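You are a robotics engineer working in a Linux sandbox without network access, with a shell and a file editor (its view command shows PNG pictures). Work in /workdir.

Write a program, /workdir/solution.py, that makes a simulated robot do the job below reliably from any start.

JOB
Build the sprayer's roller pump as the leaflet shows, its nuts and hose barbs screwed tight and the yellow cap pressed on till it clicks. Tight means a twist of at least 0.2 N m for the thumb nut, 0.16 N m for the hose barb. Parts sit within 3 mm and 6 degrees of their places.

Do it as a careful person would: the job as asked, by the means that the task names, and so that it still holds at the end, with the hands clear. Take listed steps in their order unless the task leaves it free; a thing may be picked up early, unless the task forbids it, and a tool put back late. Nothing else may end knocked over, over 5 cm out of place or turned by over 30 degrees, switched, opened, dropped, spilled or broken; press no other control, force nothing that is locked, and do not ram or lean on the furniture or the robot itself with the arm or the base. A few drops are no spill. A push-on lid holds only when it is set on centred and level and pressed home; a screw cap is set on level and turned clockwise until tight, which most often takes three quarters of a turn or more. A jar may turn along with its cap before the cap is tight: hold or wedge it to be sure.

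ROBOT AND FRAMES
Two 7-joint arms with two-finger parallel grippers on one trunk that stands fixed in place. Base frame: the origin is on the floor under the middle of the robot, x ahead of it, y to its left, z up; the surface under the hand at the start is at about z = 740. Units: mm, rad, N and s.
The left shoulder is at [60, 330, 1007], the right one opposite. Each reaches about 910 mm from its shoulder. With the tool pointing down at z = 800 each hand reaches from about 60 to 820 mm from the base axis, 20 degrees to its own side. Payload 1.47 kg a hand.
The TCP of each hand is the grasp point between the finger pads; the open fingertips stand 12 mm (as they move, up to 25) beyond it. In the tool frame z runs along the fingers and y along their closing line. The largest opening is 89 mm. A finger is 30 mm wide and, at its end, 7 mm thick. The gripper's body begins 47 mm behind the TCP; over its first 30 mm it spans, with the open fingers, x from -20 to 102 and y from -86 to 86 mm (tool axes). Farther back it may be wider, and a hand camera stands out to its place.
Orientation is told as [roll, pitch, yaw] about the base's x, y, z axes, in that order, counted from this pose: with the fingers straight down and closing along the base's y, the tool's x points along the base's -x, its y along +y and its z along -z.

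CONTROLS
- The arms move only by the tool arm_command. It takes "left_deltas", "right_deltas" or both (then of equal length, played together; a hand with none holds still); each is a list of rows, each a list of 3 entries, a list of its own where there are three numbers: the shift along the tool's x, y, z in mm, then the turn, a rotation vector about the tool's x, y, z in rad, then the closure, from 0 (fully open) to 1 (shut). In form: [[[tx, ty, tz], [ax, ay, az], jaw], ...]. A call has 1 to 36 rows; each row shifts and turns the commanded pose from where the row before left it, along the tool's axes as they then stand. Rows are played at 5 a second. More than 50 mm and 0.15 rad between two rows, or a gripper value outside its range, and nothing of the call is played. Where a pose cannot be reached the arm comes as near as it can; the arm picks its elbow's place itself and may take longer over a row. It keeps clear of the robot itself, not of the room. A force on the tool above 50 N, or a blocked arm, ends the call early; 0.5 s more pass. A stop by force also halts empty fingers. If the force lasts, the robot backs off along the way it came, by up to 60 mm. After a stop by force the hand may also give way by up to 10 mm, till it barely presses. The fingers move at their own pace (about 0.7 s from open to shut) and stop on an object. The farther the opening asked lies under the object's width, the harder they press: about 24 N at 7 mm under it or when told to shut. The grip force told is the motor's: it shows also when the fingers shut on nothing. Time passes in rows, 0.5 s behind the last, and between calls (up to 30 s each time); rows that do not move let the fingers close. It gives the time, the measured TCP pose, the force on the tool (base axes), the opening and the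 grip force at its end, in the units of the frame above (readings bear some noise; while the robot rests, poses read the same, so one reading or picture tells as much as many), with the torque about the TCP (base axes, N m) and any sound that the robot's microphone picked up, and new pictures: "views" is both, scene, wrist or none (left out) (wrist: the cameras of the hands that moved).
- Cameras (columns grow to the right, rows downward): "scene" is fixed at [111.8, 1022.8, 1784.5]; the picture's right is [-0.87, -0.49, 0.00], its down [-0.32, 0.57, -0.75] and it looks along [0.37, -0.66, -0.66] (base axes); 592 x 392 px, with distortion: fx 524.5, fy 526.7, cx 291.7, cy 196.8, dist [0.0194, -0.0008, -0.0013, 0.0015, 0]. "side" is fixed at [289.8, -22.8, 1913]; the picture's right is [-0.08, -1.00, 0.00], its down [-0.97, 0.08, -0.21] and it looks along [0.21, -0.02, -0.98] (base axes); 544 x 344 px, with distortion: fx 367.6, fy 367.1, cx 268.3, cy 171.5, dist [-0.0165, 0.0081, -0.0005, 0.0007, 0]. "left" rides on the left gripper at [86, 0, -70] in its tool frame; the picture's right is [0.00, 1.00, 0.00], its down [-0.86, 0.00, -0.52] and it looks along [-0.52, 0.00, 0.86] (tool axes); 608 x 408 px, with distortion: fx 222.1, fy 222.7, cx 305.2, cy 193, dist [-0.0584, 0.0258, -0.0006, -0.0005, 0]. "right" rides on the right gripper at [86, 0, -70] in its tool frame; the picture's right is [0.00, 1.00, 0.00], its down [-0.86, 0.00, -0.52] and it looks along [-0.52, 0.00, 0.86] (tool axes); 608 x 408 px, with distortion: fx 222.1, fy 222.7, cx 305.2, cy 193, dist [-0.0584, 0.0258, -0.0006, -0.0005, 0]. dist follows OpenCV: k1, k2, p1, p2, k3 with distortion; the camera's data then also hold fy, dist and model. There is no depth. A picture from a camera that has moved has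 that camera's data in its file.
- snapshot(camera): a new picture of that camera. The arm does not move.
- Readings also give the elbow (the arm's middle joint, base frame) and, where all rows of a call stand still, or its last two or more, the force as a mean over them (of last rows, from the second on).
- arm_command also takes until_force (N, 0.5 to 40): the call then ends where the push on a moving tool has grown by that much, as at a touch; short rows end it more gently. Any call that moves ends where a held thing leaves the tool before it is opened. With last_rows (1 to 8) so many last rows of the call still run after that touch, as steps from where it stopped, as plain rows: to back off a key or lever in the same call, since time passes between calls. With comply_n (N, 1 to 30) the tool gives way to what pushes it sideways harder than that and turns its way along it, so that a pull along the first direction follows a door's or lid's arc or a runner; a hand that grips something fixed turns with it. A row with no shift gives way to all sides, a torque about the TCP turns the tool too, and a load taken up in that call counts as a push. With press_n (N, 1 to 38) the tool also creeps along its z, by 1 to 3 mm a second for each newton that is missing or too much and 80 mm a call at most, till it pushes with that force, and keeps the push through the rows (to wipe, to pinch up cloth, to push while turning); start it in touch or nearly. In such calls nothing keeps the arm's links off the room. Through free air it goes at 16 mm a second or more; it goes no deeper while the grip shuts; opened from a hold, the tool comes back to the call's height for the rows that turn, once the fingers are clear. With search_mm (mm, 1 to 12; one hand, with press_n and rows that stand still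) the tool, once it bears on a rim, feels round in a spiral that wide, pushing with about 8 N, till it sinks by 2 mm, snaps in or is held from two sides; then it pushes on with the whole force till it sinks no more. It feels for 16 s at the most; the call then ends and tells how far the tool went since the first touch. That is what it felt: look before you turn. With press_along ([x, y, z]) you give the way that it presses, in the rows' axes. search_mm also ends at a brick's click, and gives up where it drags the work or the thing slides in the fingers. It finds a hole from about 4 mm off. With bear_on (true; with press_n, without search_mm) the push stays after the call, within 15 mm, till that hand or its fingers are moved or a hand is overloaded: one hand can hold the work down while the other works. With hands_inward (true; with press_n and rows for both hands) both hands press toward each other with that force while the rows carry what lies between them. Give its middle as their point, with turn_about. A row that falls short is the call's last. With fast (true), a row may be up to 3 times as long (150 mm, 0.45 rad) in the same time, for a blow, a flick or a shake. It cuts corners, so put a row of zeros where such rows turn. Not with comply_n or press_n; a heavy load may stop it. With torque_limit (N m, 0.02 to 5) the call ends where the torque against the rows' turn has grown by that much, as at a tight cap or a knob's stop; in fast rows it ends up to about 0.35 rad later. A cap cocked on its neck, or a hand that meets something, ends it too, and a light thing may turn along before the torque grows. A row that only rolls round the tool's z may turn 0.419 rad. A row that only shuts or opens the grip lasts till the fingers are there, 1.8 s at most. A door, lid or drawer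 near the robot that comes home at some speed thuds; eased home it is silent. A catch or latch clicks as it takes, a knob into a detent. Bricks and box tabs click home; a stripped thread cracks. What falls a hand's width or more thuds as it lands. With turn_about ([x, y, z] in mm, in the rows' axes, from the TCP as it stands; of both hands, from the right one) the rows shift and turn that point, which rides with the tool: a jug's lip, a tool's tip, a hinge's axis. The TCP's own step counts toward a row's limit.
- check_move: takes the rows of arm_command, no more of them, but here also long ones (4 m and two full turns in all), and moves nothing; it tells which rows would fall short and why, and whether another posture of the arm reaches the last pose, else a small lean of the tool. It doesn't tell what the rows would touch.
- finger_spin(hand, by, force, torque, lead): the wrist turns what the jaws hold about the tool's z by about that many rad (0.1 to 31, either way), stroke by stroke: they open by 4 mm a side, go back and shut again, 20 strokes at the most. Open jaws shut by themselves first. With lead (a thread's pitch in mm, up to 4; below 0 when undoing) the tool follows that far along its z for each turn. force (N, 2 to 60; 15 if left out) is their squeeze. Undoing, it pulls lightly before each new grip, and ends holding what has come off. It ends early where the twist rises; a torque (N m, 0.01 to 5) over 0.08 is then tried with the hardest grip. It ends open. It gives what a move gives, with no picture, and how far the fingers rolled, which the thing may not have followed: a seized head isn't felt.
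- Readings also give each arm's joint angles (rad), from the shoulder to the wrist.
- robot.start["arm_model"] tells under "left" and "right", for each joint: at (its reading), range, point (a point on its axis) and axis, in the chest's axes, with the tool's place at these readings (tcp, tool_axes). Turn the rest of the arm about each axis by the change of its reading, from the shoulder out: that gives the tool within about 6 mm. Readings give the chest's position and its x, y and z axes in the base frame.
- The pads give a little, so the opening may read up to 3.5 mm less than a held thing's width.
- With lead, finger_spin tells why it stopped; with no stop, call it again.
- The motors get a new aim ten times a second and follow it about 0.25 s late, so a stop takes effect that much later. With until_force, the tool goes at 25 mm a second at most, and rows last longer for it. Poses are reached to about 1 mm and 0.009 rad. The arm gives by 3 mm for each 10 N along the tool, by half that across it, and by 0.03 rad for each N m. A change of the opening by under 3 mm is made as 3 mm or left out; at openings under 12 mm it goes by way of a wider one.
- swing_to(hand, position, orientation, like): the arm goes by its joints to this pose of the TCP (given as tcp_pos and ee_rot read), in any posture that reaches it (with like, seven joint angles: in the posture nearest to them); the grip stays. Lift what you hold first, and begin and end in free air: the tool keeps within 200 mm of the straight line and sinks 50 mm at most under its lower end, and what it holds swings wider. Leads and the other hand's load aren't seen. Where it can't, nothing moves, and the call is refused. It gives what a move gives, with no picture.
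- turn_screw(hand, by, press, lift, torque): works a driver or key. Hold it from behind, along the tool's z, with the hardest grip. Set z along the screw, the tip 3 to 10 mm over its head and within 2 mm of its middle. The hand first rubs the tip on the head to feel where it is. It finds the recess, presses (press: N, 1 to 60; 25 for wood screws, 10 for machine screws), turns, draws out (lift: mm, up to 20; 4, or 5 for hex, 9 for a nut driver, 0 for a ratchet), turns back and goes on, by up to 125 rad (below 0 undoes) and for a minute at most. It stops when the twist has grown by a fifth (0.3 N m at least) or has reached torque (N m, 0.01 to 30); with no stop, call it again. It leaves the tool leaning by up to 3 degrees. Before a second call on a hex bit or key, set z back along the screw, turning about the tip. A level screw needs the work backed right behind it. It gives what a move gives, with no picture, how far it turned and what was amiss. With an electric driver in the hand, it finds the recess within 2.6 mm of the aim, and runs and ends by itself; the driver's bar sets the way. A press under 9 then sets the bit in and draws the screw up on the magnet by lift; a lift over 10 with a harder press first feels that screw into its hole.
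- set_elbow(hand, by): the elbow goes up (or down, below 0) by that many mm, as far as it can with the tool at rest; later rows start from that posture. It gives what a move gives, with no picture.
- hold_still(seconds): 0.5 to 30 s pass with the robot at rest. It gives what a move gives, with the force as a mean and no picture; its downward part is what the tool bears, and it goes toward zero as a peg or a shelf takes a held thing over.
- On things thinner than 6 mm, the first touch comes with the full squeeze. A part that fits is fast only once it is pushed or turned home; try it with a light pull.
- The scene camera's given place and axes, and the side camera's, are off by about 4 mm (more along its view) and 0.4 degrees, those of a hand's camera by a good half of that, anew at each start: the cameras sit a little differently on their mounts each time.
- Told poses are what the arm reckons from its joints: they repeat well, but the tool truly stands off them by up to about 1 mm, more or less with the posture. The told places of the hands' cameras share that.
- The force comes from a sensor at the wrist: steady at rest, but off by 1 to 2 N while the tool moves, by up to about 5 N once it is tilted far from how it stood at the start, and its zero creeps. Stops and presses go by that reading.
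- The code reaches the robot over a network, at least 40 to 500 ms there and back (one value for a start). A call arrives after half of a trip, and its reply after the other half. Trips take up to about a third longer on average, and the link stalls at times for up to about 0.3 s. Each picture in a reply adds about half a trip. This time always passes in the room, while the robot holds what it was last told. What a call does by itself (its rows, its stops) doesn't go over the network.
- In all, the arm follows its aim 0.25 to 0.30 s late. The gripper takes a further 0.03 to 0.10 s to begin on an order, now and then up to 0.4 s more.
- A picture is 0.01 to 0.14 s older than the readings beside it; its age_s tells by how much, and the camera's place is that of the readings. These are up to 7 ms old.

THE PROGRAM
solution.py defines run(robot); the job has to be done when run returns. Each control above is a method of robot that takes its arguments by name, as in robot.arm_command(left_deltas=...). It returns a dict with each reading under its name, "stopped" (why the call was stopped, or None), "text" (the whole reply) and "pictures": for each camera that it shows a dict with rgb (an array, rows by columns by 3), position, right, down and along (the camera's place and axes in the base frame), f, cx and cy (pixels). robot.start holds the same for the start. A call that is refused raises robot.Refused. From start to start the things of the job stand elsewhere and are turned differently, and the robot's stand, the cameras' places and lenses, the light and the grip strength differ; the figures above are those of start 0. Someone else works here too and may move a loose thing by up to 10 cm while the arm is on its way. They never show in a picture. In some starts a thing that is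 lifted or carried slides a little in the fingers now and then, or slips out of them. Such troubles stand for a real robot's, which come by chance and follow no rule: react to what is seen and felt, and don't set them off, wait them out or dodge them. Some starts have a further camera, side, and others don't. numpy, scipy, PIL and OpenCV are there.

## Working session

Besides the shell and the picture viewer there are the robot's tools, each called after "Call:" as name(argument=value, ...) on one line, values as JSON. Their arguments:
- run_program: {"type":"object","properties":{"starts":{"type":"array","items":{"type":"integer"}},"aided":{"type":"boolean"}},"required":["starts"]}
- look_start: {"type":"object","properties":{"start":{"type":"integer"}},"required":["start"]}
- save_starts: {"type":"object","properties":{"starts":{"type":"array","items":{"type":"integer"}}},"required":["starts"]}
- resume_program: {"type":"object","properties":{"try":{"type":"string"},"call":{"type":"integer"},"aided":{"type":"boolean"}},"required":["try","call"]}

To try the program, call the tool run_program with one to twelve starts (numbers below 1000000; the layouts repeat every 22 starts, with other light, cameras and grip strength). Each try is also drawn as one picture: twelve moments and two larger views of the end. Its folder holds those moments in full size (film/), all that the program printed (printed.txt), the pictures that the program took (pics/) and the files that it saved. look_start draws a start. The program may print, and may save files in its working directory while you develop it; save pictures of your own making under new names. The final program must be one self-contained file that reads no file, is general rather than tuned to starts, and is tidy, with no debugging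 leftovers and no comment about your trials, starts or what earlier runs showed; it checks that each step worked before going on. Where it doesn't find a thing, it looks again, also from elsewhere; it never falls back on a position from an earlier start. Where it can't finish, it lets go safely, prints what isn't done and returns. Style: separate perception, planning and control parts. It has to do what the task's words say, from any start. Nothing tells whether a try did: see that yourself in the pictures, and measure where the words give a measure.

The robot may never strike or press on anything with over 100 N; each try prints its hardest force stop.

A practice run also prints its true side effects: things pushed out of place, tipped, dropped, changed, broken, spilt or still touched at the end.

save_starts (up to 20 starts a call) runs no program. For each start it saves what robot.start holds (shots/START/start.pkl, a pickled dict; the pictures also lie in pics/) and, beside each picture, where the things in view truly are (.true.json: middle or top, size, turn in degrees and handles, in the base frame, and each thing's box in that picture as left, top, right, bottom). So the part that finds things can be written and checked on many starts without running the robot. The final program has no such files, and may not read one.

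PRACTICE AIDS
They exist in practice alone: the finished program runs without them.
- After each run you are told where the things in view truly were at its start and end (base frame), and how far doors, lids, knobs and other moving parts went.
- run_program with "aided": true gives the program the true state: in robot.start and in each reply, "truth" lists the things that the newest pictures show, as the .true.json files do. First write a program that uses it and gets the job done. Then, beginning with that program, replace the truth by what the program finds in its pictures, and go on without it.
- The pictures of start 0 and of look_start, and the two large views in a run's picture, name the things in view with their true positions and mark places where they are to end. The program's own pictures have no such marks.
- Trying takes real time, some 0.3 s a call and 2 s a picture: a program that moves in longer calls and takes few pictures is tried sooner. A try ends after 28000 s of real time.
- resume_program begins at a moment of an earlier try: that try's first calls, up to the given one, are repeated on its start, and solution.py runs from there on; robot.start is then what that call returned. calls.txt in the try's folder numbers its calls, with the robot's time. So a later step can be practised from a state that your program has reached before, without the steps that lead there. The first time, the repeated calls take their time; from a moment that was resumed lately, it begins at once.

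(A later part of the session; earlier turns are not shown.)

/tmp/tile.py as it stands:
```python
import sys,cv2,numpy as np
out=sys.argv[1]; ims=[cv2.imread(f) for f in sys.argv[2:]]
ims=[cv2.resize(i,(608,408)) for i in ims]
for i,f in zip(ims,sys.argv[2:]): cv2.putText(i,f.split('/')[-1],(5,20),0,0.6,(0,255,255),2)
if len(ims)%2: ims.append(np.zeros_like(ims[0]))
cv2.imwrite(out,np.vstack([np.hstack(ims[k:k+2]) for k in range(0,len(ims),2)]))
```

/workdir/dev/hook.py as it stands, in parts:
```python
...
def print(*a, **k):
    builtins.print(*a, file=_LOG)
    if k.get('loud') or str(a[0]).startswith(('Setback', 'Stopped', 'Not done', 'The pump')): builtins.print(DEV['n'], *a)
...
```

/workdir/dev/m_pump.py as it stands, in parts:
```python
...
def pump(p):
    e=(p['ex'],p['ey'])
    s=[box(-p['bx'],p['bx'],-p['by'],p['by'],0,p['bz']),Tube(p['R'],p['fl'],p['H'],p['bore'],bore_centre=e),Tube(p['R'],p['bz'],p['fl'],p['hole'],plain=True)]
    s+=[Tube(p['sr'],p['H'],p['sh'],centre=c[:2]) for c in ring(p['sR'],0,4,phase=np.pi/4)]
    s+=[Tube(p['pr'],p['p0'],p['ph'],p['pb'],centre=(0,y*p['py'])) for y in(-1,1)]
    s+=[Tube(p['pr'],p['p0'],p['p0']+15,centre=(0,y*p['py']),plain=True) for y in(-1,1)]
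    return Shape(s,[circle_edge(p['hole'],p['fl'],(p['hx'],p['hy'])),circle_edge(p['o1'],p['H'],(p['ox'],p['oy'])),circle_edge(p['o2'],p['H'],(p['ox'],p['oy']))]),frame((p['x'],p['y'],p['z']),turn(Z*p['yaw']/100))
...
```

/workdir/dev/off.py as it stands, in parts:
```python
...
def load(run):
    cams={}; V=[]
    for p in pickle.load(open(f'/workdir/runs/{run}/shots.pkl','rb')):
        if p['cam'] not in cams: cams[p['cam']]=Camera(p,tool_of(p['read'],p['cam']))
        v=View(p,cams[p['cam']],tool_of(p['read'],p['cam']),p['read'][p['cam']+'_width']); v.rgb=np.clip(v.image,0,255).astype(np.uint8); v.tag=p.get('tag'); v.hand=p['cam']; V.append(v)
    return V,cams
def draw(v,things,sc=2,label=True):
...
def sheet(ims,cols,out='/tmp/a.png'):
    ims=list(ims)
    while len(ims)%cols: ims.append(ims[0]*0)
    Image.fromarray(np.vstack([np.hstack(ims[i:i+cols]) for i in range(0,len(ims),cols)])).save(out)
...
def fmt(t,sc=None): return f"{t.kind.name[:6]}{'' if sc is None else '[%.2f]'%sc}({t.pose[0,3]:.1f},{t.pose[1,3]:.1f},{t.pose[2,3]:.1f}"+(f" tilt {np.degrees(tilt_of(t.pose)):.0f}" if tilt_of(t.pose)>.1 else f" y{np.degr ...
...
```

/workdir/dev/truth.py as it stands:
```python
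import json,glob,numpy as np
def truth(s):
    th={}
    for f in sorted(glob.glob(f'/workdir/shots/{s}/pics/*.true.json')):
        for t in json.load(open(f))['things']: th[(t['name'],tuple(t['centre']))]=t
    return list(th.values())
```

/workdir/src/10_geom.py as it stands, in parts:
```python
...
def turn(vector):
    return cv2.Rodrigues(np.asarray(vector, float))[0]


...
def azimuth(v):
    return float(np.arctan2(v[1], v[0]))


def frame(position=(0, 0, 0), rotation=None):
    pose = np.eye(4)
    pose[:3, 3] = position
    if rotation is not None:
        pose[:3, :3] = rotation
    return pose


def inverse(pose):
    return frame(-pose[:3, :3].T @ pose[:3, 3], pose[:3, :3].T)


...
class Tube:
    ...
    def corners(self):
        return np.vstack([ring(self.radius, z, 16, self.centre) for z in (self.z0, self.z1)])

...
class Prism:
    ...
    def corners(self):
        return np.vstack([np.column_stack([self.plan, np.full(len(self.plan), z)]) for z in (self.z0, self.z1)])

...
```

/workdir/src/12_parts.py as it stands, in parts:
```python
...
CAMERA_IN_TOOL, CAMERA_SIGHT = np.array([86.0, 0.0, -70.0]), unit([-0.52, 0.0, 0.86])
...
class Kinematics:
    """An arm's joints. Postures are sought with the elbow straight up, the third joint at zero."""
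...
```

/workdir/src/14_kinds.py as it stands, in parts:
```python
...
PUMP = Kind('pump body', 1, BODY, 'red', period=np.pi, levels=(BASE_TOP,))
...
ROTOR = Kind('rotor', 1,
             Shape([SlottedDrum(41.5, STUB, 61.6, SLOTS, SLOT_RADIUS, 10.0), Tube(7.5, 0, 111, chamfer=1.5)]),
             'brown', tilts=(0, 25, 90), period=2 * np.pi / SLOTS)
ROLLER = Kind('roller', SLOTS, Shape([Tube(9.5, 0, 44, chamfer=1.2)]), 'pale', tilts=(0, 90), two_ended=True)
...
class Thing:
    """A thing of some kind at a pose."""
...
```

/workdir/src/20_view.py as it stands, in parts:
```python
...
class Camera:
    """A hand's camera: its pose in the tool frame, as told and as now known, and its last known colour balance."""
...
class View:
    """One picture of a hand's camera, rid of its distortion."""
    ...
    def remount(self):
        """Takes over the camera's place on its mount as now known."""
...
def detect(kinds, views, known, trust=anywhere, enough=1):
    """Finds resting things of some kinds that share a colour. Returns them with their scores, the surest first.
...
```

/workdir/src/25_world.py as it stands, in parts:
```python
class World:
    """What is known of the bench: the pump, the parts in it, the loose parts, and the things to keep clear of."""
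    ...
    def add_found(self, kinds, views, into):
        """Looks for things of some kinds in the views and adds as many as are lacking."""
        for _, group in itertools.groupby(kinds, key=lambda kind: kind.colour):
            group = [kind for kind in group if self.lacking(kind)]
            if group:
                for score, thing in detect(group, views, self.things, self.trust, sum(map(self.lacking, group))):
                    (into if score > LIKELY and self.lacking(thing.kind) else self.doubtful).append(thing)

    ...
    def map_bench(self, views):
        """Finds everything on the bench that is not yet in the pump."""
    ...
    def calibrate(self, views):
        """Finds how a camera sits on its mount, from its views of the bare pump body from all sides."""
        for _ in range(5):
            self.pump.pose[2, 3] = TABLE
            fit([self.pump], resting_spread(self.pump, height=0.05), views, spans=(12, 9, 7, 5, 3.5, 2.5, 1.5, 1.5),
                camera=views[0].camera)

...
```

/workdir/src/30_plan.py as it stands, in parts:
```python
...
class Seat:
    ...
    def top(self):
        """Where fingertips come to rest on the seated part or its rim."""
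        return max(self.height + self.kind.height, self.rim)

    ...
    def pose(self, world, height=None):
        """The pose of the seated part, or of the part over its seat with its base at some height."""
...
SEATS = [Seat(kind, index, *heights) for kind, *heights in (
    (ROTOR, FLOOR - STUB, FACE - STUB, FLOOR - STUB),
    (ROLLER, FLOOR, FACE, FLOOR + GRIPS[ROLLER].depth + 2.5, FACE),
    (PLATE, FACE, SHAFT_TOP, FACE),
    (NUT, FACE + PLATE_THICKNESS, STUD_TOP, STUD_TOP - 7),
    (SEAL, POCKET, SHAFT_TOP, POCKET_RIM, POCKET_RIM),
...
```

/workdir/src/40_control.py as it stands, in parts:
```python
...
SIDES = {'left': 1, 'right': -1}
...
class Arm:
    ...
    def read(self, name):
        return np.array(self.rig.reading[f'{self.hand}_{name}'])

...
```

View /tmp/ends0.png

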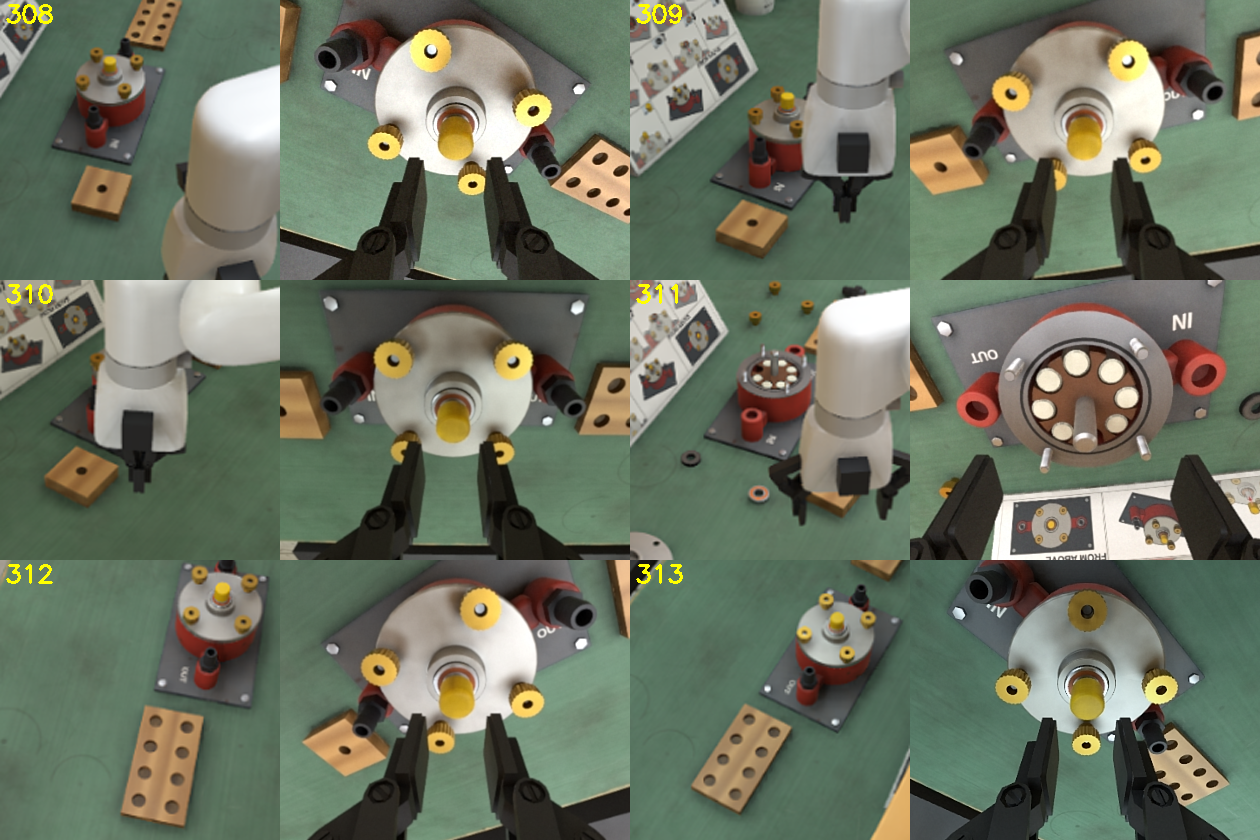

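View /tmp/ends1.png

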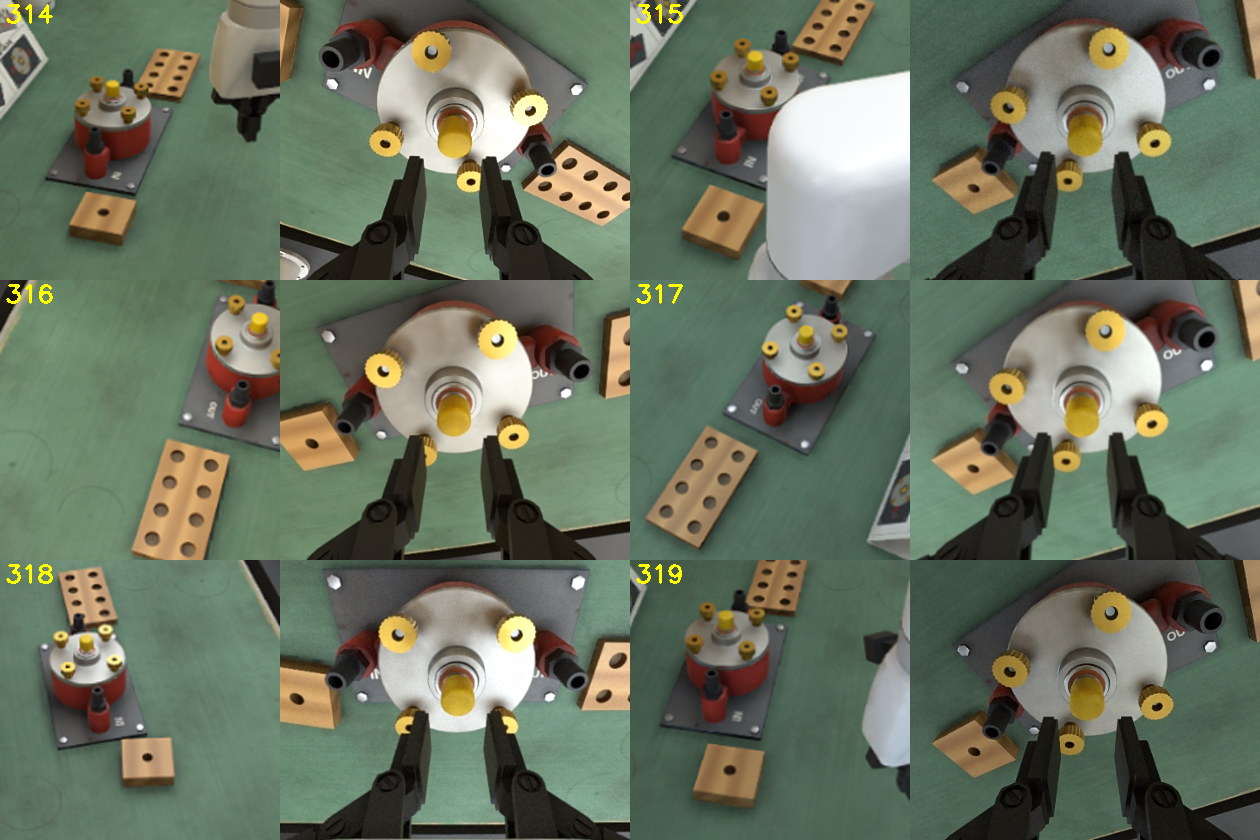

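```bash
cd /workdir && cat > /tmp/surveys.py <<'EOF'
import sys,glob,json,numpy as np
d=sys.argv[1]
P=sorted(glob.glob(d+'/pics/*t.json'),key=lambda f:int(f.split('/')[-1].split('_')[0]))
prev=None;out=[]
for f in P:
    j=json.load(open(f)); n=f.split('/')[-1][:-5]
    out.append(f"{n.replace('_left','L').replace('_right','R')}({j['position'][0]:.0f},{j['position'][1]:.0f},{j['position'][2]:.0f})" if j['position'][2]<1005 and not (965<j['position'][2]<975) else '.')
print(' '.join(out))
EOF
python /tmp/surveys.py runs/041_start308 | fold -w 4000 | cut -c1-4000
```

```text
. . . . . . . . . . . . . . . . . . . . . . 058L(850,335,975) . 070L(681,-30,981) 076L(682,-29,988) 086L(451,-36,926) 096L(707,-43,987) 098L(707,-44,950) 104L(706,-43,941) 114L(451,-218,926) 123L(698,66,987) 125L(698,66,950) 131L(697,66,941) 143R(546,-339,926) 152R(643,107,986) 154R(642,106,950) 160R(642,106,940) 170R(788,-316,925) 178R(534,98,986) 181R(534,97,949) 186R(534,96,941) 196R(828,-348,926) 205R(641,42,986) 207R(641,42,948) 212R(641,43,940) 222R(848,-292,925) 230R(650,19,986) 232R(650,19,949) 237R(650,18,940) 249L(805,-12,942) 264L(500,33,926) 272L(644,-109,986) 274L(644,-108,950) 280L(643,-107,940) 292R(625,-268,858) 308R(507,-253,926) 315R(702,-56,986) 317R(702,-57,949) 323R(701,-56,940) . . . . . . . . . . . . . . . . 393L(664,464,904) . . 408L(675,-40,962) 417L(530,-193,908) . . . . . . . . . . . . . . . . . . . . 471R(694,-427,908) 478R(716,83,990) 480R(714,85,953) . 540R(757,-230,907) 548R(633,84,991) 550R(633,84,954) . 613R(876,-334,933) 628R(752,-506,908) 635R(634,1,990) 637R(632,2,954) . 699R(468,-156,842) . . . . . . . . . . . . . . . . . . . . 753L(471,-157,841) . . . . . . . . . . . . . . . . . . . . 808L(494,-34,940) 823L(433,-47,858) 841L(469,0,907) 848L(714,-89,991) 850L(714,-88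,953) . 912L(762,303,896) 920L(674,-43,1005) . 927L(674,-42,962) 936L(746,207,898) . . 950L(674,-43,965) 962R(802,-138,919) 977R(458,-0,841) 992R(499,-92,924) 1000R(645,172,965) 1002R(643,172,928) . . . . . . . . . . . . . . . . . . . . 1065L(486,12,924) 1073L(685,78,964) 1075L(684,80,927) 1109L(546,166,963) 1119R(795,-91,904) 1134R(562,-150,841) 1149R(511,-135,923) 1156R(685,-90,963) 1158R(684,-90,928) 1193R(514,-97,962) 1202R(496,51,902) . . 1216R(675,43,994)
```

```bash
cd /workdir && P=runs/041_start308/pics; python /tmp/tile.py /tmp/t1.png $P/417_right.png $P/699_right.png $P/753_left.png $P/808_left.png $P/1000_right.png $P/1002_right.png
```

```text
[ WARN:0@0.008] global loadsave.cpp:275 findDecoder imread_('runs/041_start308/pics/417_right.png'): can't open/read file: check file path/integrity
Traceback (most recent call last):
  File "/tmp/tile.py", line 3, in <module>
    ims=[cv2.resize(i,(608,408)) for i in ims]
         ~~~~~~~~~~^^^^^^^^^^^^^
cv2.error: OpenCV(4.12.0) /io/opencv/modules/imgproc/src/resize.cpp:4208: error: (-215:Assertion failed) !ssize.empty() in function 'resize'
```

View /tmp/t1.png

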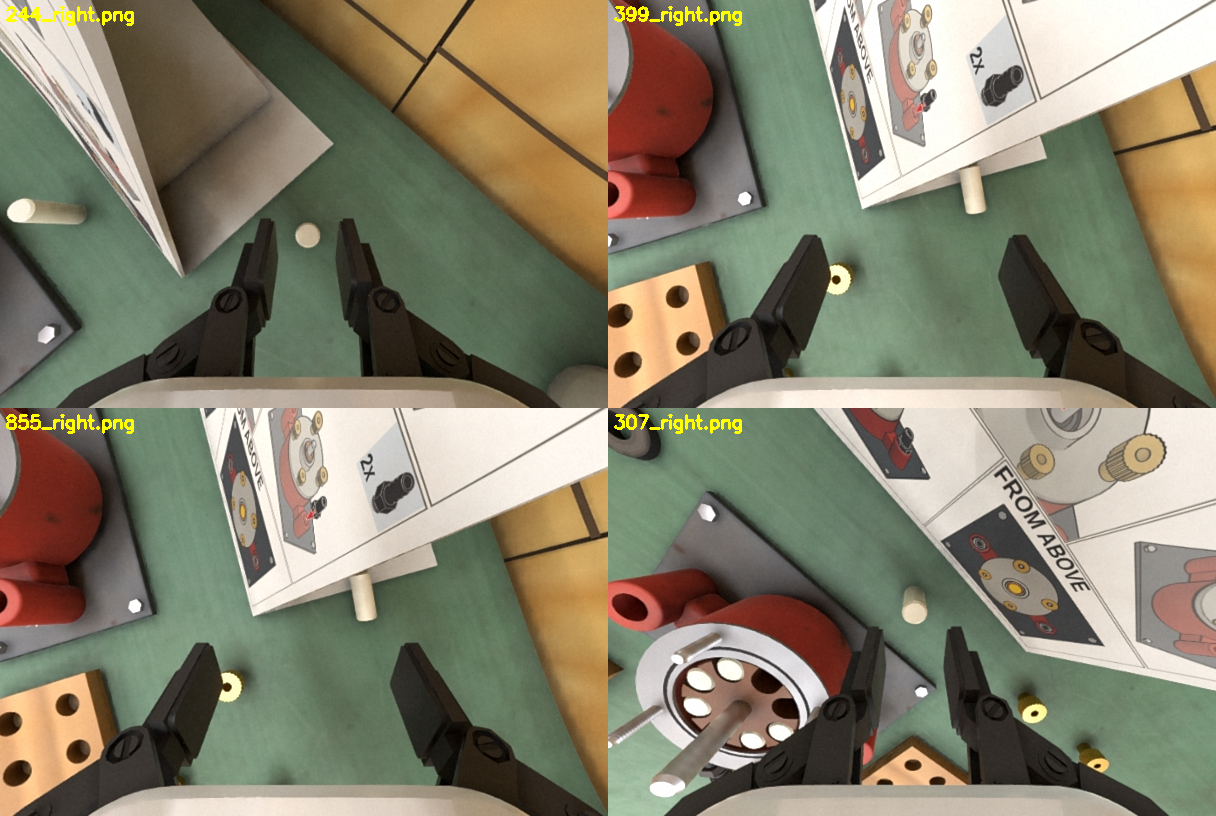

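```bash
cd /workdir && P=runs/041_start308/pics; python /tmp/tile.py /tmp/t2.png $P/417_left.png $P/699_right.png $P/753_left.png $P/808_left.png $P/1000_right.png $P/1002_right.png
```

```text
(no output)
```

View /tmp/t2.png

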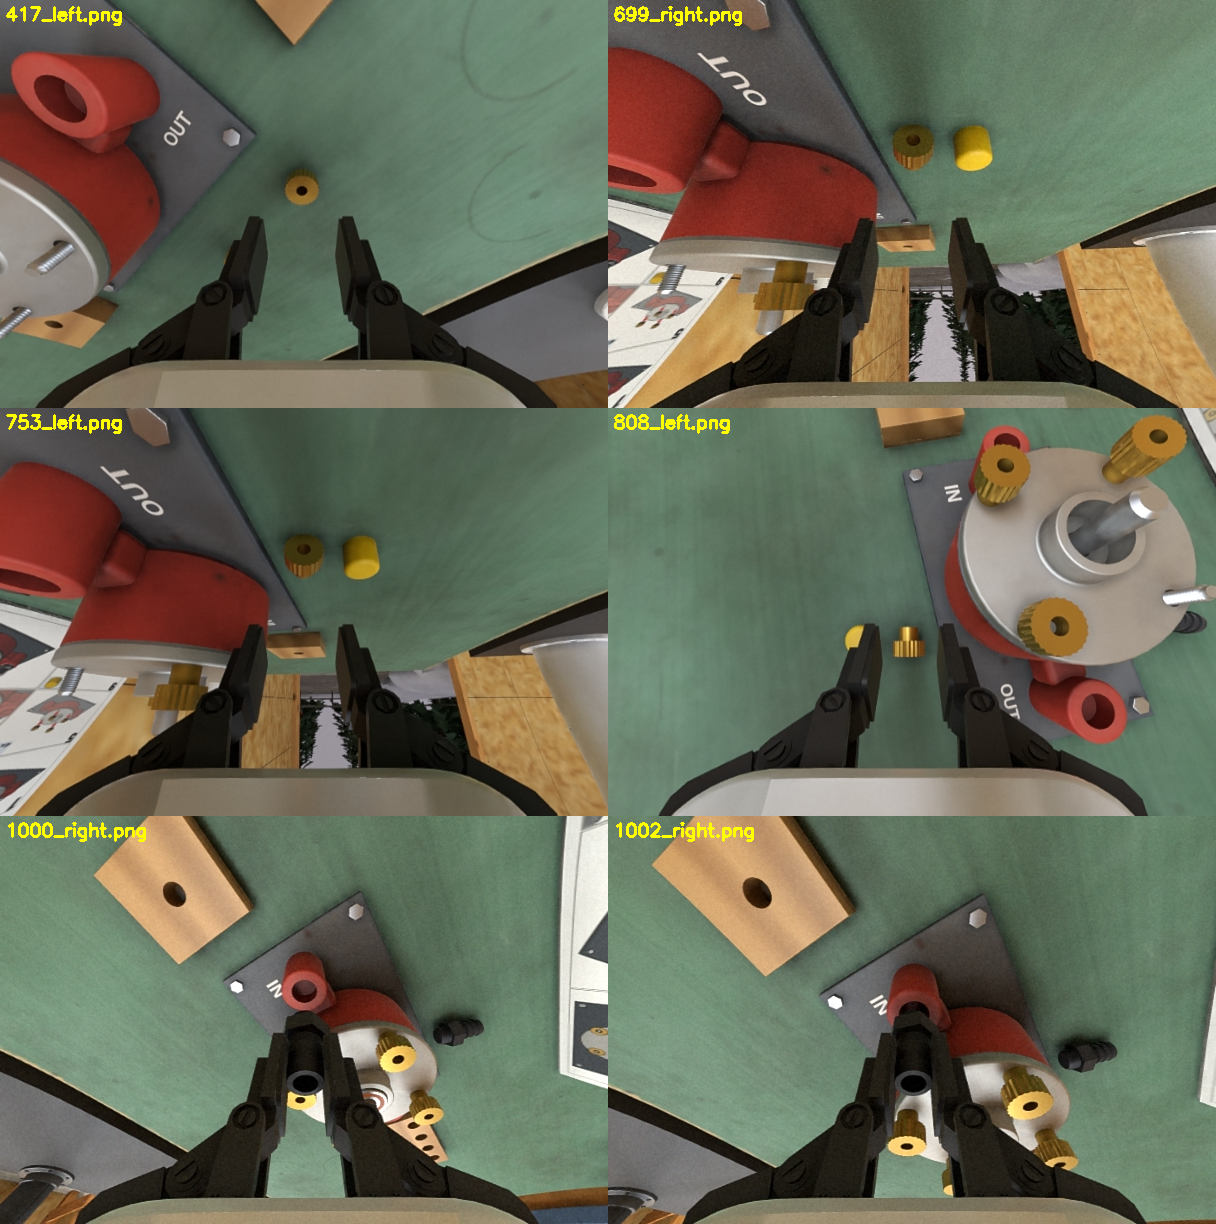

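```bash
cd /workdir && cat dev/off.py dev/maps.py dev/hook.py dev/run1.py dev/mk.sh dev/sum.sh; cat runs/041_start311/pics/399_right.json | tr -d ' \n' | cut -c1-700
```

```text
import sys,pickle,glob,time
sys.path.insert(0,'/workdir/dev')
for f in sorted(glob.glob('/workdir/src/*.py')): exec(compile(open(f).read(),f,'exec'))
from truth import truth
from PIL import Image
np.set_printoptions(precision=2,suppress=True,linewidth=160)
def tool_of(r,h): return frame(r[h+'_tcp_pos'],Rotation.from_euler('xyz',r[h+'_ee_rot']).as_matrix()@TOOL_DOWN)
def load(run):
    cams={}; V=[]
    for p in pickle.load(open(f'/workdir/runs/{run}/shots.pkl','rb')):
        if p['cam'] not in cams: cams[p['cam']]=Camera(p,tool_of(p['read'],p['cam']))
        v=View(p,cams[p['cam']],tool_of(p['read'],p['cam']),p['read'][p['cam']+'_width']); v.rgb=np.clip(v.image,0,255).astype(np.uint8); v.tag=p.get('tag'); v.hand=p['cam']; V.append(v)
    return V,cams
def draw(v,things,sc=2,label=True):
    im=cv2.resize(v.rgb,None,fx=sc,fy=sc,interpolation=cv2.INTER_CUBIC)
    for t in things:
        P,_=outline(t,v,things)
        if len(P):
            uv=v.project(P)
            for u in uv: cv2.circle(im,tuple(int(a) for a in (u+.5)*sc-.5),1 if sc>2 else 0,(0,255,255) if t.kind.colour!='pale' else (255,0,255),-1)
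            if label: cv2.putText(im,t.kind.name[:6],tuple(int(a) for a in uv.min(0)*sc),0,0.35,(255,255,255))
    return im
def sheet(ims,cols,out='/tmp/a.png'):
    ims=list(ims)
    while len(ims)%cols: ims.append(ims[0]*0)
    Image.fromarray(np.vstack([np.hstack(ims[i:i+cols]) for i in range(0,len(ims),cols)])).save(out)
PAL={'table':(0,90,0),'pale':(255,255,255),'yellow':(255,255,0),'dark':(60,60,200),'wood':(255,150,80),'brown':(120,60,0),'red':(255,0,0)}
def classes(v):
    im=np.zeros_like(v.rgb); im[v.clear]=(255,0,255)
    for k,c in PAL.items(): im[v.mask(k)]=c
    return im
STARTS=(0,3,5,6,8,10,14,15,19,21)
NAMES={'slotted rotor':ROTOR,'pump roller':ROLLER,'end plate':PLATE,'shaft seal':SEAL,'pump bearing':BEARING,'thumb nut':NUT,'hose barb':BARB,'shaft cap':CAP}
def true_things(s):
    out=[]
    for t in truth(s):
        k=NAMES[t['name']]; c=np.array(t['centre']); 
        th=Thing(k,frame(c-Z*k.height/2,turn(Z*np.radians(t['yaw'])+(Z*np.pi/4 if k is PLATE else 0)*0))); th.tilt=t['tilt']; th.c=c; out.append(th)
    return out
def fmt(t,sc=None): return f"{t.kind.name[:6]}{'' if sc is None else '[%.2f]'%sc}({t.pose[0,3]:.1f},{t.pose[1,3]:.1f},{t.pose[2,3]:.1f}"+(f" tilt {np.degrees(tilt_of(t.pose)):.0f}" if tilt_of(t.pose)>.1 else f" y{np.degrees(wrap(azimuth(t.pose[:3,0]),t.kind.period)):.1f}" if t.kind.period else '')+")"
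def crop(v,things,c,h=60,k=4):
    im=Image.fromarray(draw(v,things,k,False)); u=v.project(np.asarray(c,float))*k
    return np.array(im.crop((int(u[0])-h*k,int(u[1])-h*k,int(u[0])+h*k,int(u[1])+h*k)))
def shot(run,n,state=None):
    import os
    p=pickle.load(open(f'/workdir/runs/{run}/shot{n}.pkl','rb'))
    if 'png' in p: p['rgb']=cv2.imdecode(p['png'],1)
    ns=sorted(int(f.split('state')[-1][:-4]) for f in glob.glob(f'/workdir/runs/{run}/state*.pkl'))
    st=p.get('st') or pickle.load(open(f'/workdir/runs/{run}/state{state or max([k for k in ns if k<n] or ns[:1])}.pkl','rb'))
    h=p['cam']; c=Camera(p,np.eye(4)); _,_,c.mount,c.gain=st['arms'][h]
    v=View(p,c,tool_of(p['read'],h),p['read'][h+'_width']); v.rgb=np.clip(v.image,0,255).astype(np.uint8); v.p=p; v.st=st; v.hand=h
    return v
PARTS=LARGE_PARTS+SMALL_PARTS
KINDS={k.name:k for k in PARTS+(PUMP,ROLLER_RACK,ROTOR_BLOCK,TENT)}
def world_of(s):
    w=World(Thing(PUMP,s['pump']))
    un=lambda ts:[Thing(KINDS[n] if pl is None else Kind('clutter',1,Shape([Prism(pl,0,200)]),'pale'),p) for n,p,pl in ts]
    w.bench=Bench.__new__(Bench); w.bench.top=s['top'] is not None and Prism(s['top'],-1e4,1e4); w.bench.patches=[]
    w.fixtures,w.loose,w.seated=un(s['fixtures']),un(s['loose']),un(s['seated']); return w
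exec(open('/workdir/dev/see.py').read())
import re,os
def surveys(pat):
    out=[]
    for d in sorted(sum([glob.glob(f'/workdir/runs/{p}') for p in pat.split(',')],[])):
        run=os.path.basename(d); a=None; m=False
        for l in open(d+'/log.txt'):
            if l.startswith('== state'):
                n=int(l.split()[2])
                if m and n-a>30: out.append((run,a,n))
                a=n; m=False
            elif '# map' in l: m=True
    return out
def load_survey(run,a,b):
    st=pickle.load(open(f'/workdir/runs/{run}/state{b}.pkl','rb')); V=[]; T={}; cams={}
    for n in [n for n in shots(run) if a<n<=b][:20]:
        p=pickle.load(open(f'/workdir/runs/{run}/shot{n}.pkl','rb')); p['rgb']=cv2.imdecode(p['png'],1); h=p['cam']
        if h not in cams: cams[h]=c=Camera(p,np.eye(4)); _,_,c.mount,c.gain=st['arms'][h]
        v=View(p,cams[h],tool_of(p['read'],h),p['read'][h+'_width']); v.rgb=np.clip(v.image,0,255).astype(np.uint8); v.p=p; v.st=st; v.hand=h; V.append(v)
        for t in p['truth'] or []:
            for k in [k for k in T if k[0]==t['name'] and norm(np.subtract(k[1],t['centre']))<4]: del T[k]
            T[(t['name'],tuple(t['centre']))]=t
    w=world_of(st); w.fixtures,w.loose=[],[]
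    return V,w,[t for t in T.values() if t['name'] in NAMES]
def check(key):
    global detect
    V,w,T=load_survey(*key); SC=[]; _d=detect
    def detect(*a,**k):
        r=_d(*a,**k); SC.extend(r); return r
    t0=time.process_time(); w.map_bench(V); dt=time.process_time()-t0; detect=_d; out=[]; errs=[]
    for t in T:
        k=NAMES[t['name']]; c=np.array(t['centre'])
        if any(x.kind is k and norm(x.middle-c)<8 for x in w.seated): continue
        m=min([x for x in w.loose if x.kind is k],key=lambda x:norm(x.middle-c),default=None); e=norm(m.middle-c) if m else 99
        errs.append(min(e,5))
        if e>3.2 or abs(np.degrees(tilt_of(m.pose))-t['tilt'])%(180 if k.two_ended else 999)%168>12: out.append(f"{k.name} true {c} {t['tilt']} got {fmt(m) if e<40 else None}")
    return ' '.join(map(str,[key[0][1:],key[1],'%.0fs e%.1f'%(dt,np.mean(errs or [0])),{k.name:w.lacking(k) for k in PARTS+(ROLLER_RACK,ROTOR_BLOCK,TENT) if w.lacking(k)} or '',[fmt(t,sc) for sc,t in SC if t in w.things and sc<1.15] or '',
        ('unused',[fmt(t,sc) for sc,t in SC if t not in w.things and sc>0.9]) if any(t not in w.things and sc>0.9 for sc,t in SC) else '',out or '']))
if __name__=='__main__':
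    from multiprocessing import Pool
    cv2.setNumThreads(1)
    keys=surveys(sys.argv[1]); keys=eval(sys.argv[2]) if len(sys.argv)>2 else keys
    with Pool(2) as p:
        for r in p.imap(check,keys): print(r,flush=True)

import pickle, time, traceback, os, builtins
_LOG = open('log.txt', 'w', buffering=1)
def print(*a, **k):
    builtins.print(*a, file=_LOG)
    if k.get('loud') or str(a[0]).startswith(('Setback', 'Stopped', 'Not done', 'The pump')): builtins.print(DEV['n'], *a)
np.set_printoptions(precision=2, suppress=True, linewidth=200)
PARTS = LARGE_PARTS + SMALL_PARTS
KINDS = {k.name: k for k in PARTS + (PUMP, ROLLER_RACK, ROTOR_BLOCK, TENT)}
NAMES = {'slotted rotor': ROTOR, 'pump roller': ROLLER, 'end plate': PLATE, 'shaft seal': SEAL, 'pump bearing': BEARING, 'thumb nut': NUT, 'hose barb': BARB, 'shaft cap': CAP}
DEV = dict(n=0, truth=[], cpu=time.process_time(), b=None)
def fmt(t):
    return (f"{t.kind.name[:9]}({t.pose[0,3]:.1f},{t.pose[1,3]:.1f},{t.pose[2,3]:.1f}" + (f" tilt {np.degrees(tilt_of(t.pose)):.0f}" if tilt_of(t.pose) > .1
            else f" y{np.degrees(wrap(azimuth(t.pose[:3,0]),t.kind.period)):.1f}" if t.kind.period else '') + ")")
def true_of(thing):
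    c = [t for t in DEV['truth'] if NAMES.get(t['name']) is thing.kind]
    return min(c, key=lambda t: norm(thing.middle - t['centre']), default=None)
def note(tag, thing, *more):
    t = true_of(thing)
    print('   #', tag, fmt(thing), *[f'{m:.2f}' if isinstance(m, float) else m for m in more],
          *(['err', thing.middle - t['centre'], 'tilt', t['tilt'], 'yaw', t['yaw']] if t else []))
def pack(ts): return [(t.kind.name, t.pose, t.kind.shape.solids[0].plan if t.kind.name == 'clutter' else None) for t in ts]
def state(b):
    w = b.world; h = b.hands.hold
    return dict(n=DEV['n'], start={k: v for k, v in b.rig.reading.items() if k not in ('pictures', 'truth')}, pump=w.pump.pose, top=w.bench.top.plan if w.bench else None,
        fixtures=pack(w.fixtures), loose=pack(w.loose), seated=pack(w.seated), seats=[SEATS.index(s) for s in b.open_seats], hand=b.hands.arm.hand,
        surveys=b.surveys, stale=b.map_stale, settled=b.rollers_settled, hold=h and (h.thing.kind.name, h.in_tool, h.width), shunned=b.planner.shunned,
        arms={h: (a.aim, a.opening, a.camera.mount, a.camera.gain) for h, a in b.rig.arms.items()})
_call = Rig.call
def call(self, control, **a):
    DEV['n'] += 1; cpu = time.process_time() - DEV['cpu']
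    try: r = _call(self, control, **a)
    except Setback as e: print(DEV['n'], 'REFUSED', e, a); raise
    if 'truth' in r and r.get('pictures'):
        for t in r['truth']:
            old = DEV.setdefault('all', [])
            if DEV['n'] > 60 and not any(o['name'] == t['name'] and norm(np.subtract(o['centre'], t['centre'])) < 5 for o in old) and not (DEV['b'] and DEV['b'].hands.hold and NAMES[t['name']] is DEV['b'].hands.hold.thing.kind and norm(DEV['b'].hands.arm.tool[:3, 3] - t['centre']) < 70):
                if not (DEV['b'] and any(norm(k.middle - t['centre']) < 8 for k in DEV['b'].world.things)): print('   # TRUE NEW', DEV['n'], t['name'], t['centre'], t['tilt'])
            old.append(t) if not any(o['name'] == t['name'] and norm(np.subtract(o['centre'], t['centre'])) < 5 for o in old) else None
        DEV['truth'] = r['truth']
    h = a.get('hand') or a.get('camera') or ('left' if 'left_deltas' in a else 'right'); arm = self.arms[h]
    if control == 'snapshot':
        p = dict(r['pictures'][h]); p.update(tag=DEV['n'], cam=h, truth=r.get('truth'), read={k: v for k, v in self.reading.items() if k not in ('pictures', 'text', 'truth', 'arm_model')})
        p['st'] = DEV['b'] and state(DEV['b']); p['png'] = cv2.imencode('.png', p.pop('rgb'))[1]
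        pickle.dump(p, open(f"shot{DEV['n']}.pkl", 'wb'))
    else:
        opts = {k: v for k, v in a.items() if k not in ('hand', 'position', 'orientation', 'like', 'press_along') and 'deltas' not in k}
        extra = {k: (v.replace('the force on the tool changed by as much as was asked', 'touch').split('; the commanded')[0] if isinstance(v, str) else v) for k, v in r.items() if not k.startswith(('left_', 'right_', 'chest', 'left joints', 'right joints', 'stopped in')) and k not in ('text', 't', 'pictures', 'truth') and v}
        print(DEV['n'], h[0], control[:5], len(a.get(h + '_deltas', [])) or '', opts or '', f"t{r['t']:.0f}", arm.read('tcp_pos'), 'F', arm.read('contact_force'), 'w', arm.width, 'g', arm.read('grasp_force'), 'tw %.2f' % arm.twist, extra or '', f'cpu{cpu:.1f}' if cpu > 1 else '')
    DEV['cpu'] = time.process_time()
    return r
Rig.call = call
def wrap_(cls, name, after):
    f = getattr(cls, name)
    def g(self, *a, **k):
        r = f(self, *a, **k); after(self, r, *a, **k); return r
    setattr(cls, name, g)
_advance = Builder.advance
def advance(b):
    DEV['b'] = b; pickle.dump(state(b), open(f"state{DEV['n']}.pkl", 'wb')); print('== state', DEV['n'], 'next', b.open_seats[0].kind.name, len(b.open_seats))
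    if b.open_seats[0].kind.name == UNTIL or DEV.setdefault('moves', 0) >= MOVES: raise KeyboardInterrupt
    DEV['moves'] += 1
    _advance(b)
Builder.advance = advance
wrap_(World, 'map_bench', lambda w, r, v: print('   # map', [fmt(t) for t in w.things], 'lack', {k.name: w.lacking(k) for k in PARTS if w.lacking(k)}))
_fp = find_perched
def find_perched(*a):
    r = _fp(*a); note('perched', r[0], float(r[1])); return r
wrap_(World, 'locate_pump', lambda w, r, *a: note('pump', w.pump, r, *[fmt(t) for t in w.seated if t.kind in (ROTOR, PLATE)]))
wrap_(Planner, 'plan', lambda P, r, *a: r and print('   # plan', r.hand, fmt(r.thing), 'lean %.0f face %.0f open %.0f/%.0f cost %.1f' % (np.degrees(np.arcsin(r.grasp.tool[2, 0])), np.degrees(azimuth(r.grasp.tool[:3, 0])), r.grasp.opening, r.grasp.width, r.cost), '->', r.seat.index if r.seat else r.release[:3, 3]))
def confirm(w, thing, views, _f=World.confirm):
    t = Thing(thing.kind, thing.pose); sc = fit([t], resting_spread(t, 3.0), views, w.besides(thing)); note(f"A {DEV['n']}", t, float(sc), 'moved', t.middle - thing.middle)
    return _f(w, thing, views)
World.confirm = confirm
wrap_(World, 'end_face_share', lambda w, r, thing, views: note('top', thing, float(r)))
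def check_hold(H, view, _f=Hands.check_hold):
    th = Thing(H.hold.thing.kind, view.tool @ H.hold.in_tool); R = view.tool[:3, :3]; t = true_of(th); out = []
    for pr in ((1, .2, .005), (3, 5, .1)):
        s, e = H.hold.seen(view, H.world.things, *pr); out += ['|', (s.middle - th.middle) @ R, np.degrees(turn_of(s.pose[:3, :3] @ th.pose[:3, :3].T) @ R).round(1), '%.2f' % e]
    print('   # held', DEV['n'], th.kind.name[:5], *out, *(['true', (t['centre'] - th.middle) @ R, 'tilt', t['tilt']] if t else []))
    return _f(H, view)
Hands.check_hold = check_hold
def _touch(arm, r, distance, force):
    b = DEV['b']
    if not b.hands.hold and force == PUSH: print('   # touch', b.open_seats[0].kind.name, '%.1f' % (arm.tip_height - b.world.pump.pose[2, 3] - b.open_seats[0].top))
wrap_(Arm, 'press', _touch)
def restore(robot, fn):
    s = pickle.load(open(fn, 'rb')); DEV['n'] = s['n']
    for k, v in s['start'].items(): robot.start.setdefault(k, v)
    robot.start['pictures'] = {h: dict(position=Z, right=X, down=Y, along=Z) for h in ('left', 'right')}
    b = Builder(Rig(robot), Thing(PUMP, s['pump'])); w = b.world
    un = lambda ts: [Thing(KINDS[n] if pl is None else Kind('clutter', 1, Shape([Prism(pl, 0, 200)]), 'pale'), p) for n, p, pl in ts]
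    w.bench = Bench.__new__(Bench); w.bench.top = Prism(s['top'], -1e4, 1e4)
    w.fixtures, w.loose, w.seated = un(s['fixtures']), un(s['loose']), un(s['seated'])
    b.open_seats = [SEATS[i] for i in s['seats']]; b.hands.arm = b.rig.arms[s['hand']]; b.surveys = s.get('surveys', 1); b.map_stale = s.get('stale', True); b.planner.shunned = s.get('shunned', []); b.rollers_settled = s.get('settled', False)
    for h, a in b.rig.arms.items(): a.aim, a.opening, a.camera.mount, a.camera.gain = s['arms'][h]
    return b
def _rollers(w, r, v):
    ro = [t for t in DEV['truth'] if t['name'] == 'slotted rotor']; f = lambda d: (int(round(np.degrees(azimuth(d)) / 45)) % 8, round(float(norm(d[:2])), 1))
    print('   # radii', [a for _, a in sorted(f(t.middle - w.rotor.middle) for t in w.seated if t.kind is ROLLER)], fmt(w.rotor),
          *([ro[0]['yaw'], [a for _, a in sorted(f(np.array(t['centre']) - ro[0]['centre']) for t in DEV['truth'] if t['name'] == 'pump roller')]] if ro else []))
wrap_(World, 'locate_rollers', _rollers)
_run = run
def run(robot):
    try:
        if not RESUME: return _run(robot)
        b = restore(robot, RESUME); b.build(); b.hands.stand_clear(); print('The pump: seats left', len(b.open_seats))
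    except KeyboardInterrupt: pass
    except Exception: print(traceback.format_exc(), loud=True)
#!/bin/bash
# usage: mk.sh RESUME MOVES UNTIL [runfile]
cd /workdir; r=None; [ "$1" != "-" ] && r="'/workdir/runs/$1.pkl'"
echo "RESUME, MOVES, UNTIL = $r, $2, '$3'" > /tmp/cfg.py
dev/build.sh dev/hook.py /tmp/cfg.py ${4:-dev/run1.py}
#!/bin/bash
# usage: sum.sh NNN
cd /workdir
for r in runs/$1_start*; do echo "== $r"; grep -n -E "Setback|Stopped|Not done|The pump|Traceback|Error|TRUE NEW|radii|stopped in.*force on the tool (is|was)|REFUSED" $r/log.txt | sed 's/  */ /g' | cut -c1-${2:-170}; done
{"position":[823.9,-130.1,965.7],"right":[0.9541,-0.2997,-0.0031],"down":[-0.2994,-0.9524,-0.0565],"along":[0.014,0.0549,-0.9984],"f":222.1,"cx":305.2,"cy":193.0,"fy":222.7,"dist":[-0.0584,0.0258,-0.0006,-0.0005,0],"model":"radial","age_s":0.032}
```

```bash
cd /workdir && ls shots | head -30 | tr '\n' ' '; cat dev/see.py | head -30; cat > dev/plain.py <<'EOF'
exec(open('/workdir/dev/off.py').read())
import json
MOUNT=frame(CAMERA_IN_TOOL,Rotation.from_matrix(np.column_stack([[0,1,0],[-.857,0,-.515],[-.515,0,.857]])).as_matrix())
def pic(run,name):
    p=json.load(open(f'/workdir/runs/{run}/pics/{name}.json')); p['rgb']=cv2.imread(f'/workdir/runs/{run}/pics/{name}.png')[...,::-1].copy()
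    R=Rotation.from_matrix(np.column_stack([p['right'],p['down'],p['along']])).as_matrix()
    return p,frame(p['position'],R)@inverse(MOUNT)
def names(run,a,b):
    return [n for n in sorted((f.split('/')[-1][:-4] for f in glob.glob(f'/workdir/runs/{run}/pics/*t.png')),key=lambda n:int(n.split('_')[0])) if a<=int(n.split('_')[0])<=b]
def views_of(run,ns,cams,width=89):
    V=[]
    for n in ns:
        p,tool=pic(run,n); h=n.split('_')[1]
        if h not in cams: cams[h]=Camera(p,tool)
        v=View(p,cams[h],tool,width); v.rgb=np.clip(v.image,0,255).astype(np.uint8); v.hand=h; v.name=n; V.append(v)
    return V
def start_world(run):
    cams={}; V0=views_of(run,['000_left','000_right'],cams); pump=detect([PUMP],V0,[])[0][1]; w=World(pump)
    V=views_of(run,names(run,1,60)[:20],cams)
    w.calibrate(V[6:10]); w.calibrate(V[16:20])
    for v in V: v.remount()
    return w,V,cams
def arms_of():
    s=pickle.load(open('/workdir/shots/3/start.pkl','rb')); chest=frame(s['chest position'],np.transpose(s['chest axes']))
    return {h:Kinematics(s['arm_model'][h],chest) for h in SIDES}
EOF
cat > /tmp/a.py <<'EOF'
exec(open('/workdir/dev/plain.py').read())
run='041_start311'; w,V,cams=start_world(run); w.map_bench(V); print([fmt(t) for t in w.things])
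ns=names(run,255,400); print(ns)
pickle.dump((w.pump.pose,{h:(c.mount,c.gain) for h,c in cams.items()}),open('/tmp/w311.pkl','wb'))
EOF
python /tmp/a.py
```

```text
0 1 10 100 101 102 103 104 105 106 107 108 109 11 110 111 112 113 114 115 116 117 118 119 12 120 121 122 123 124 exec(open('/workdir/dev/off.py').read())
def shots(run): return sorted(int(f.split('shot')[-1][:-4]) for f in glob.glob(f'/workdir/runs/{run}/shot*.pkl'))
def around(run,c,upto=1e9,since=0,count=6,h=45,k=4):
    V=[shot(run,n) for n in shots(run) if since<=n<=upto]; c=np.array(c,float)
    V=sorted([v for v in V if v.sees(c[None])[0]],key=lambda v:norm(v.eye-c))[:count]
    ims=[]
    for v in V:
        im=crop(v,world_of(v.st).things,c,h,k).copy(); cv2.putText(im,str(v.p['tag']),(5,15),0,0.5,(255,255,255)); ims.append(im)
    return ims
['pump b(599.4,49.1,740.0 y-0.2)', 'leafle(783.0,95.1,740.0 tilt 90)', 'rack(559.1,-211.1,739.7 y-0.2)', 'block(422.5,213.5,739.5 y-11.1)', 'clutte(0.0,0.0,740.0)', 'clutte(0.0,0.0,740.0)', 'clutte(0.0,0.0,740.0)', 'clutte(0.0,0.0,740.0)', 'rotor(420.0,269.7,741.5 tilt 25)', 'end pl(654.4,486.9,739.7 y27.0)', 'roller(733.0,3.3,740.1)', 'roller(655.7,-179.0,740.1)', 'roller(472.5,-191.4,740.0)', 'roller(413.6,-67.6,739.8)', 'roller(707.7,-232.5,740.1)', 'roller(882.4,-171.1,740.3)', 'roller(432.0,-300.2,740.1)', 'roller(631.3,-301.6,739.9)', 'cap(450.5,98.6,739.1)', 'thumb (736.4,-172.0,740.0)', 'thumb (743.3,-293.0,740.2)', 'thumb (650.4,-252.6,740.2)', 'thumb (381.9,-194.7,740.3)', 'bearin(531.2,274.4,739.5)', 'seal(674.9,241.2,739.6)', 'hose b(551.6,-344.1,756.3 tilt 97)', 'hose b(434.0,37.4,756.6 tilt 98)']
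['257_right', '259_right', '261_right', '263_right', '265_right', '267_right', '269_right', '271_right', '274_right', '276_right', '281_left', '283_left', '285_left', '287_left', '290_left', '292_left', '294_left', '296_left', '298_left', '300_left', '307_right', '321_right', '328_right', '330_right', '336_right', '344_right', '346_right', '348_right', '350_right', '352_right', '355_right', '357_right', '359_right', '361_right', '363_right', '367_left', '369_left', '371_left', '374_left', '376_left', '378_left', '380_left', '382_left', '384_left', '386_left', '389_left', '394_right', '399_right']
```

```bash
cd /workdir && cat > /tmp/a.py <<'EOF'
exec(open('/workdir/dev/plain.py').read())
run='041_start311'; pp,cm=pickle.load(open('/tmp/w311.pkl','rb')); w=World(Thing(PUMP,pp)); cams={}
views_of(run,['000_left','000_right'],cams)
for h in cams: cams[h].mount,cams[h].gain=cm[h]
w.seated=[Thing(ROTOR,SEATS[0].pose(w)@frame(rotation=turn(Z*np.pi*3/4)))]
w.seated+=[Thing(ROLLER,s.pose(w)) for s in SEATS[1:8]]
V=views_of(run,names(run,344,386),cams); w.map_bench(V); print([fmt(t) for t in w.loose],[fmt(t) for t in w.doubtful],fmt(w.fixtures[0]),np.degrees(azimuth(w.fixtures[0].pose[:3,0])))
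V2=views_of(run,['394_right','399_right','855_right'],cams)
w.add_found([ROLLER],V+V2[:2],w.loose); r=[t for t in w.loose if t.kind is ROLLER]; print([fmt(t) for t in r],[t.axis for t in r],[t.middle for t in r])
pickle.dump((w.pump.pose,w.bench.top.plan,[(t.kind.name,t.pose,t.kind.shape.solids[0].plan if t.kind.name=='clutter' else None) for t in w.fixtures],[(t.kind.name,t.pose,None) for t in w.loose],[(t.kind.name,t.pose,None) for t in w.seated]),open('/tmp/w311b.pkl','wb'))
v244=views_of(run,['244_right'],cams,33)[0]
sheet([draw(v,w.things,1,False) for v in (V2[1],v244,V[3],V[4])],2)
for t in w.fixtures:
    if t.kind.name=='clutter': print(t.corners.min(0),t.corners.max(0))
EOF
python /tmp/a.py
```

```text
['end pl(654.4,486.8,739.6 y27.0)', 'cap(450.7,98.5,739.0)', 'thumb (743.2,-293.5,740.5)', 'thumb (736.5,-172.2,740.2)', 'thumb (381.8,-194.6,740.5)', 'thumb (650.6,-253.2,740.1)', 'bearin(531.1,274.6,739.5)', 'seal(674.7,241.5,739.7)', 'hose b(551.3,-344.0,757.2 tilt 98)', 'hose b(433.9,37.2,756.0 tilt 97)'] ['roller(461.2,206.3,773.7 tilt 90)', 'roller(558.0,-36.9,757.4 tilt 90)', 'roller(564.8,181.3,757.7 tilt 90)', 'roller(905.2,-437.1,749.2 tilt 90)', 'roller(557.8,-33.1,757.5 tilt 90)', 'roller(913.8,-474.2,740.0)', 'hose b(571.8,127.6,747.9 y-5.2)'] leafle(783.0,95.1,740.0 tilt 90) -2.0
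[] [] []
[345. 650. 740.] [430. 735. 940.]
[900. 630. 740.] [990. 715. 940.]
[ 910. -515.  740.] [1000. -420.  940.]
```

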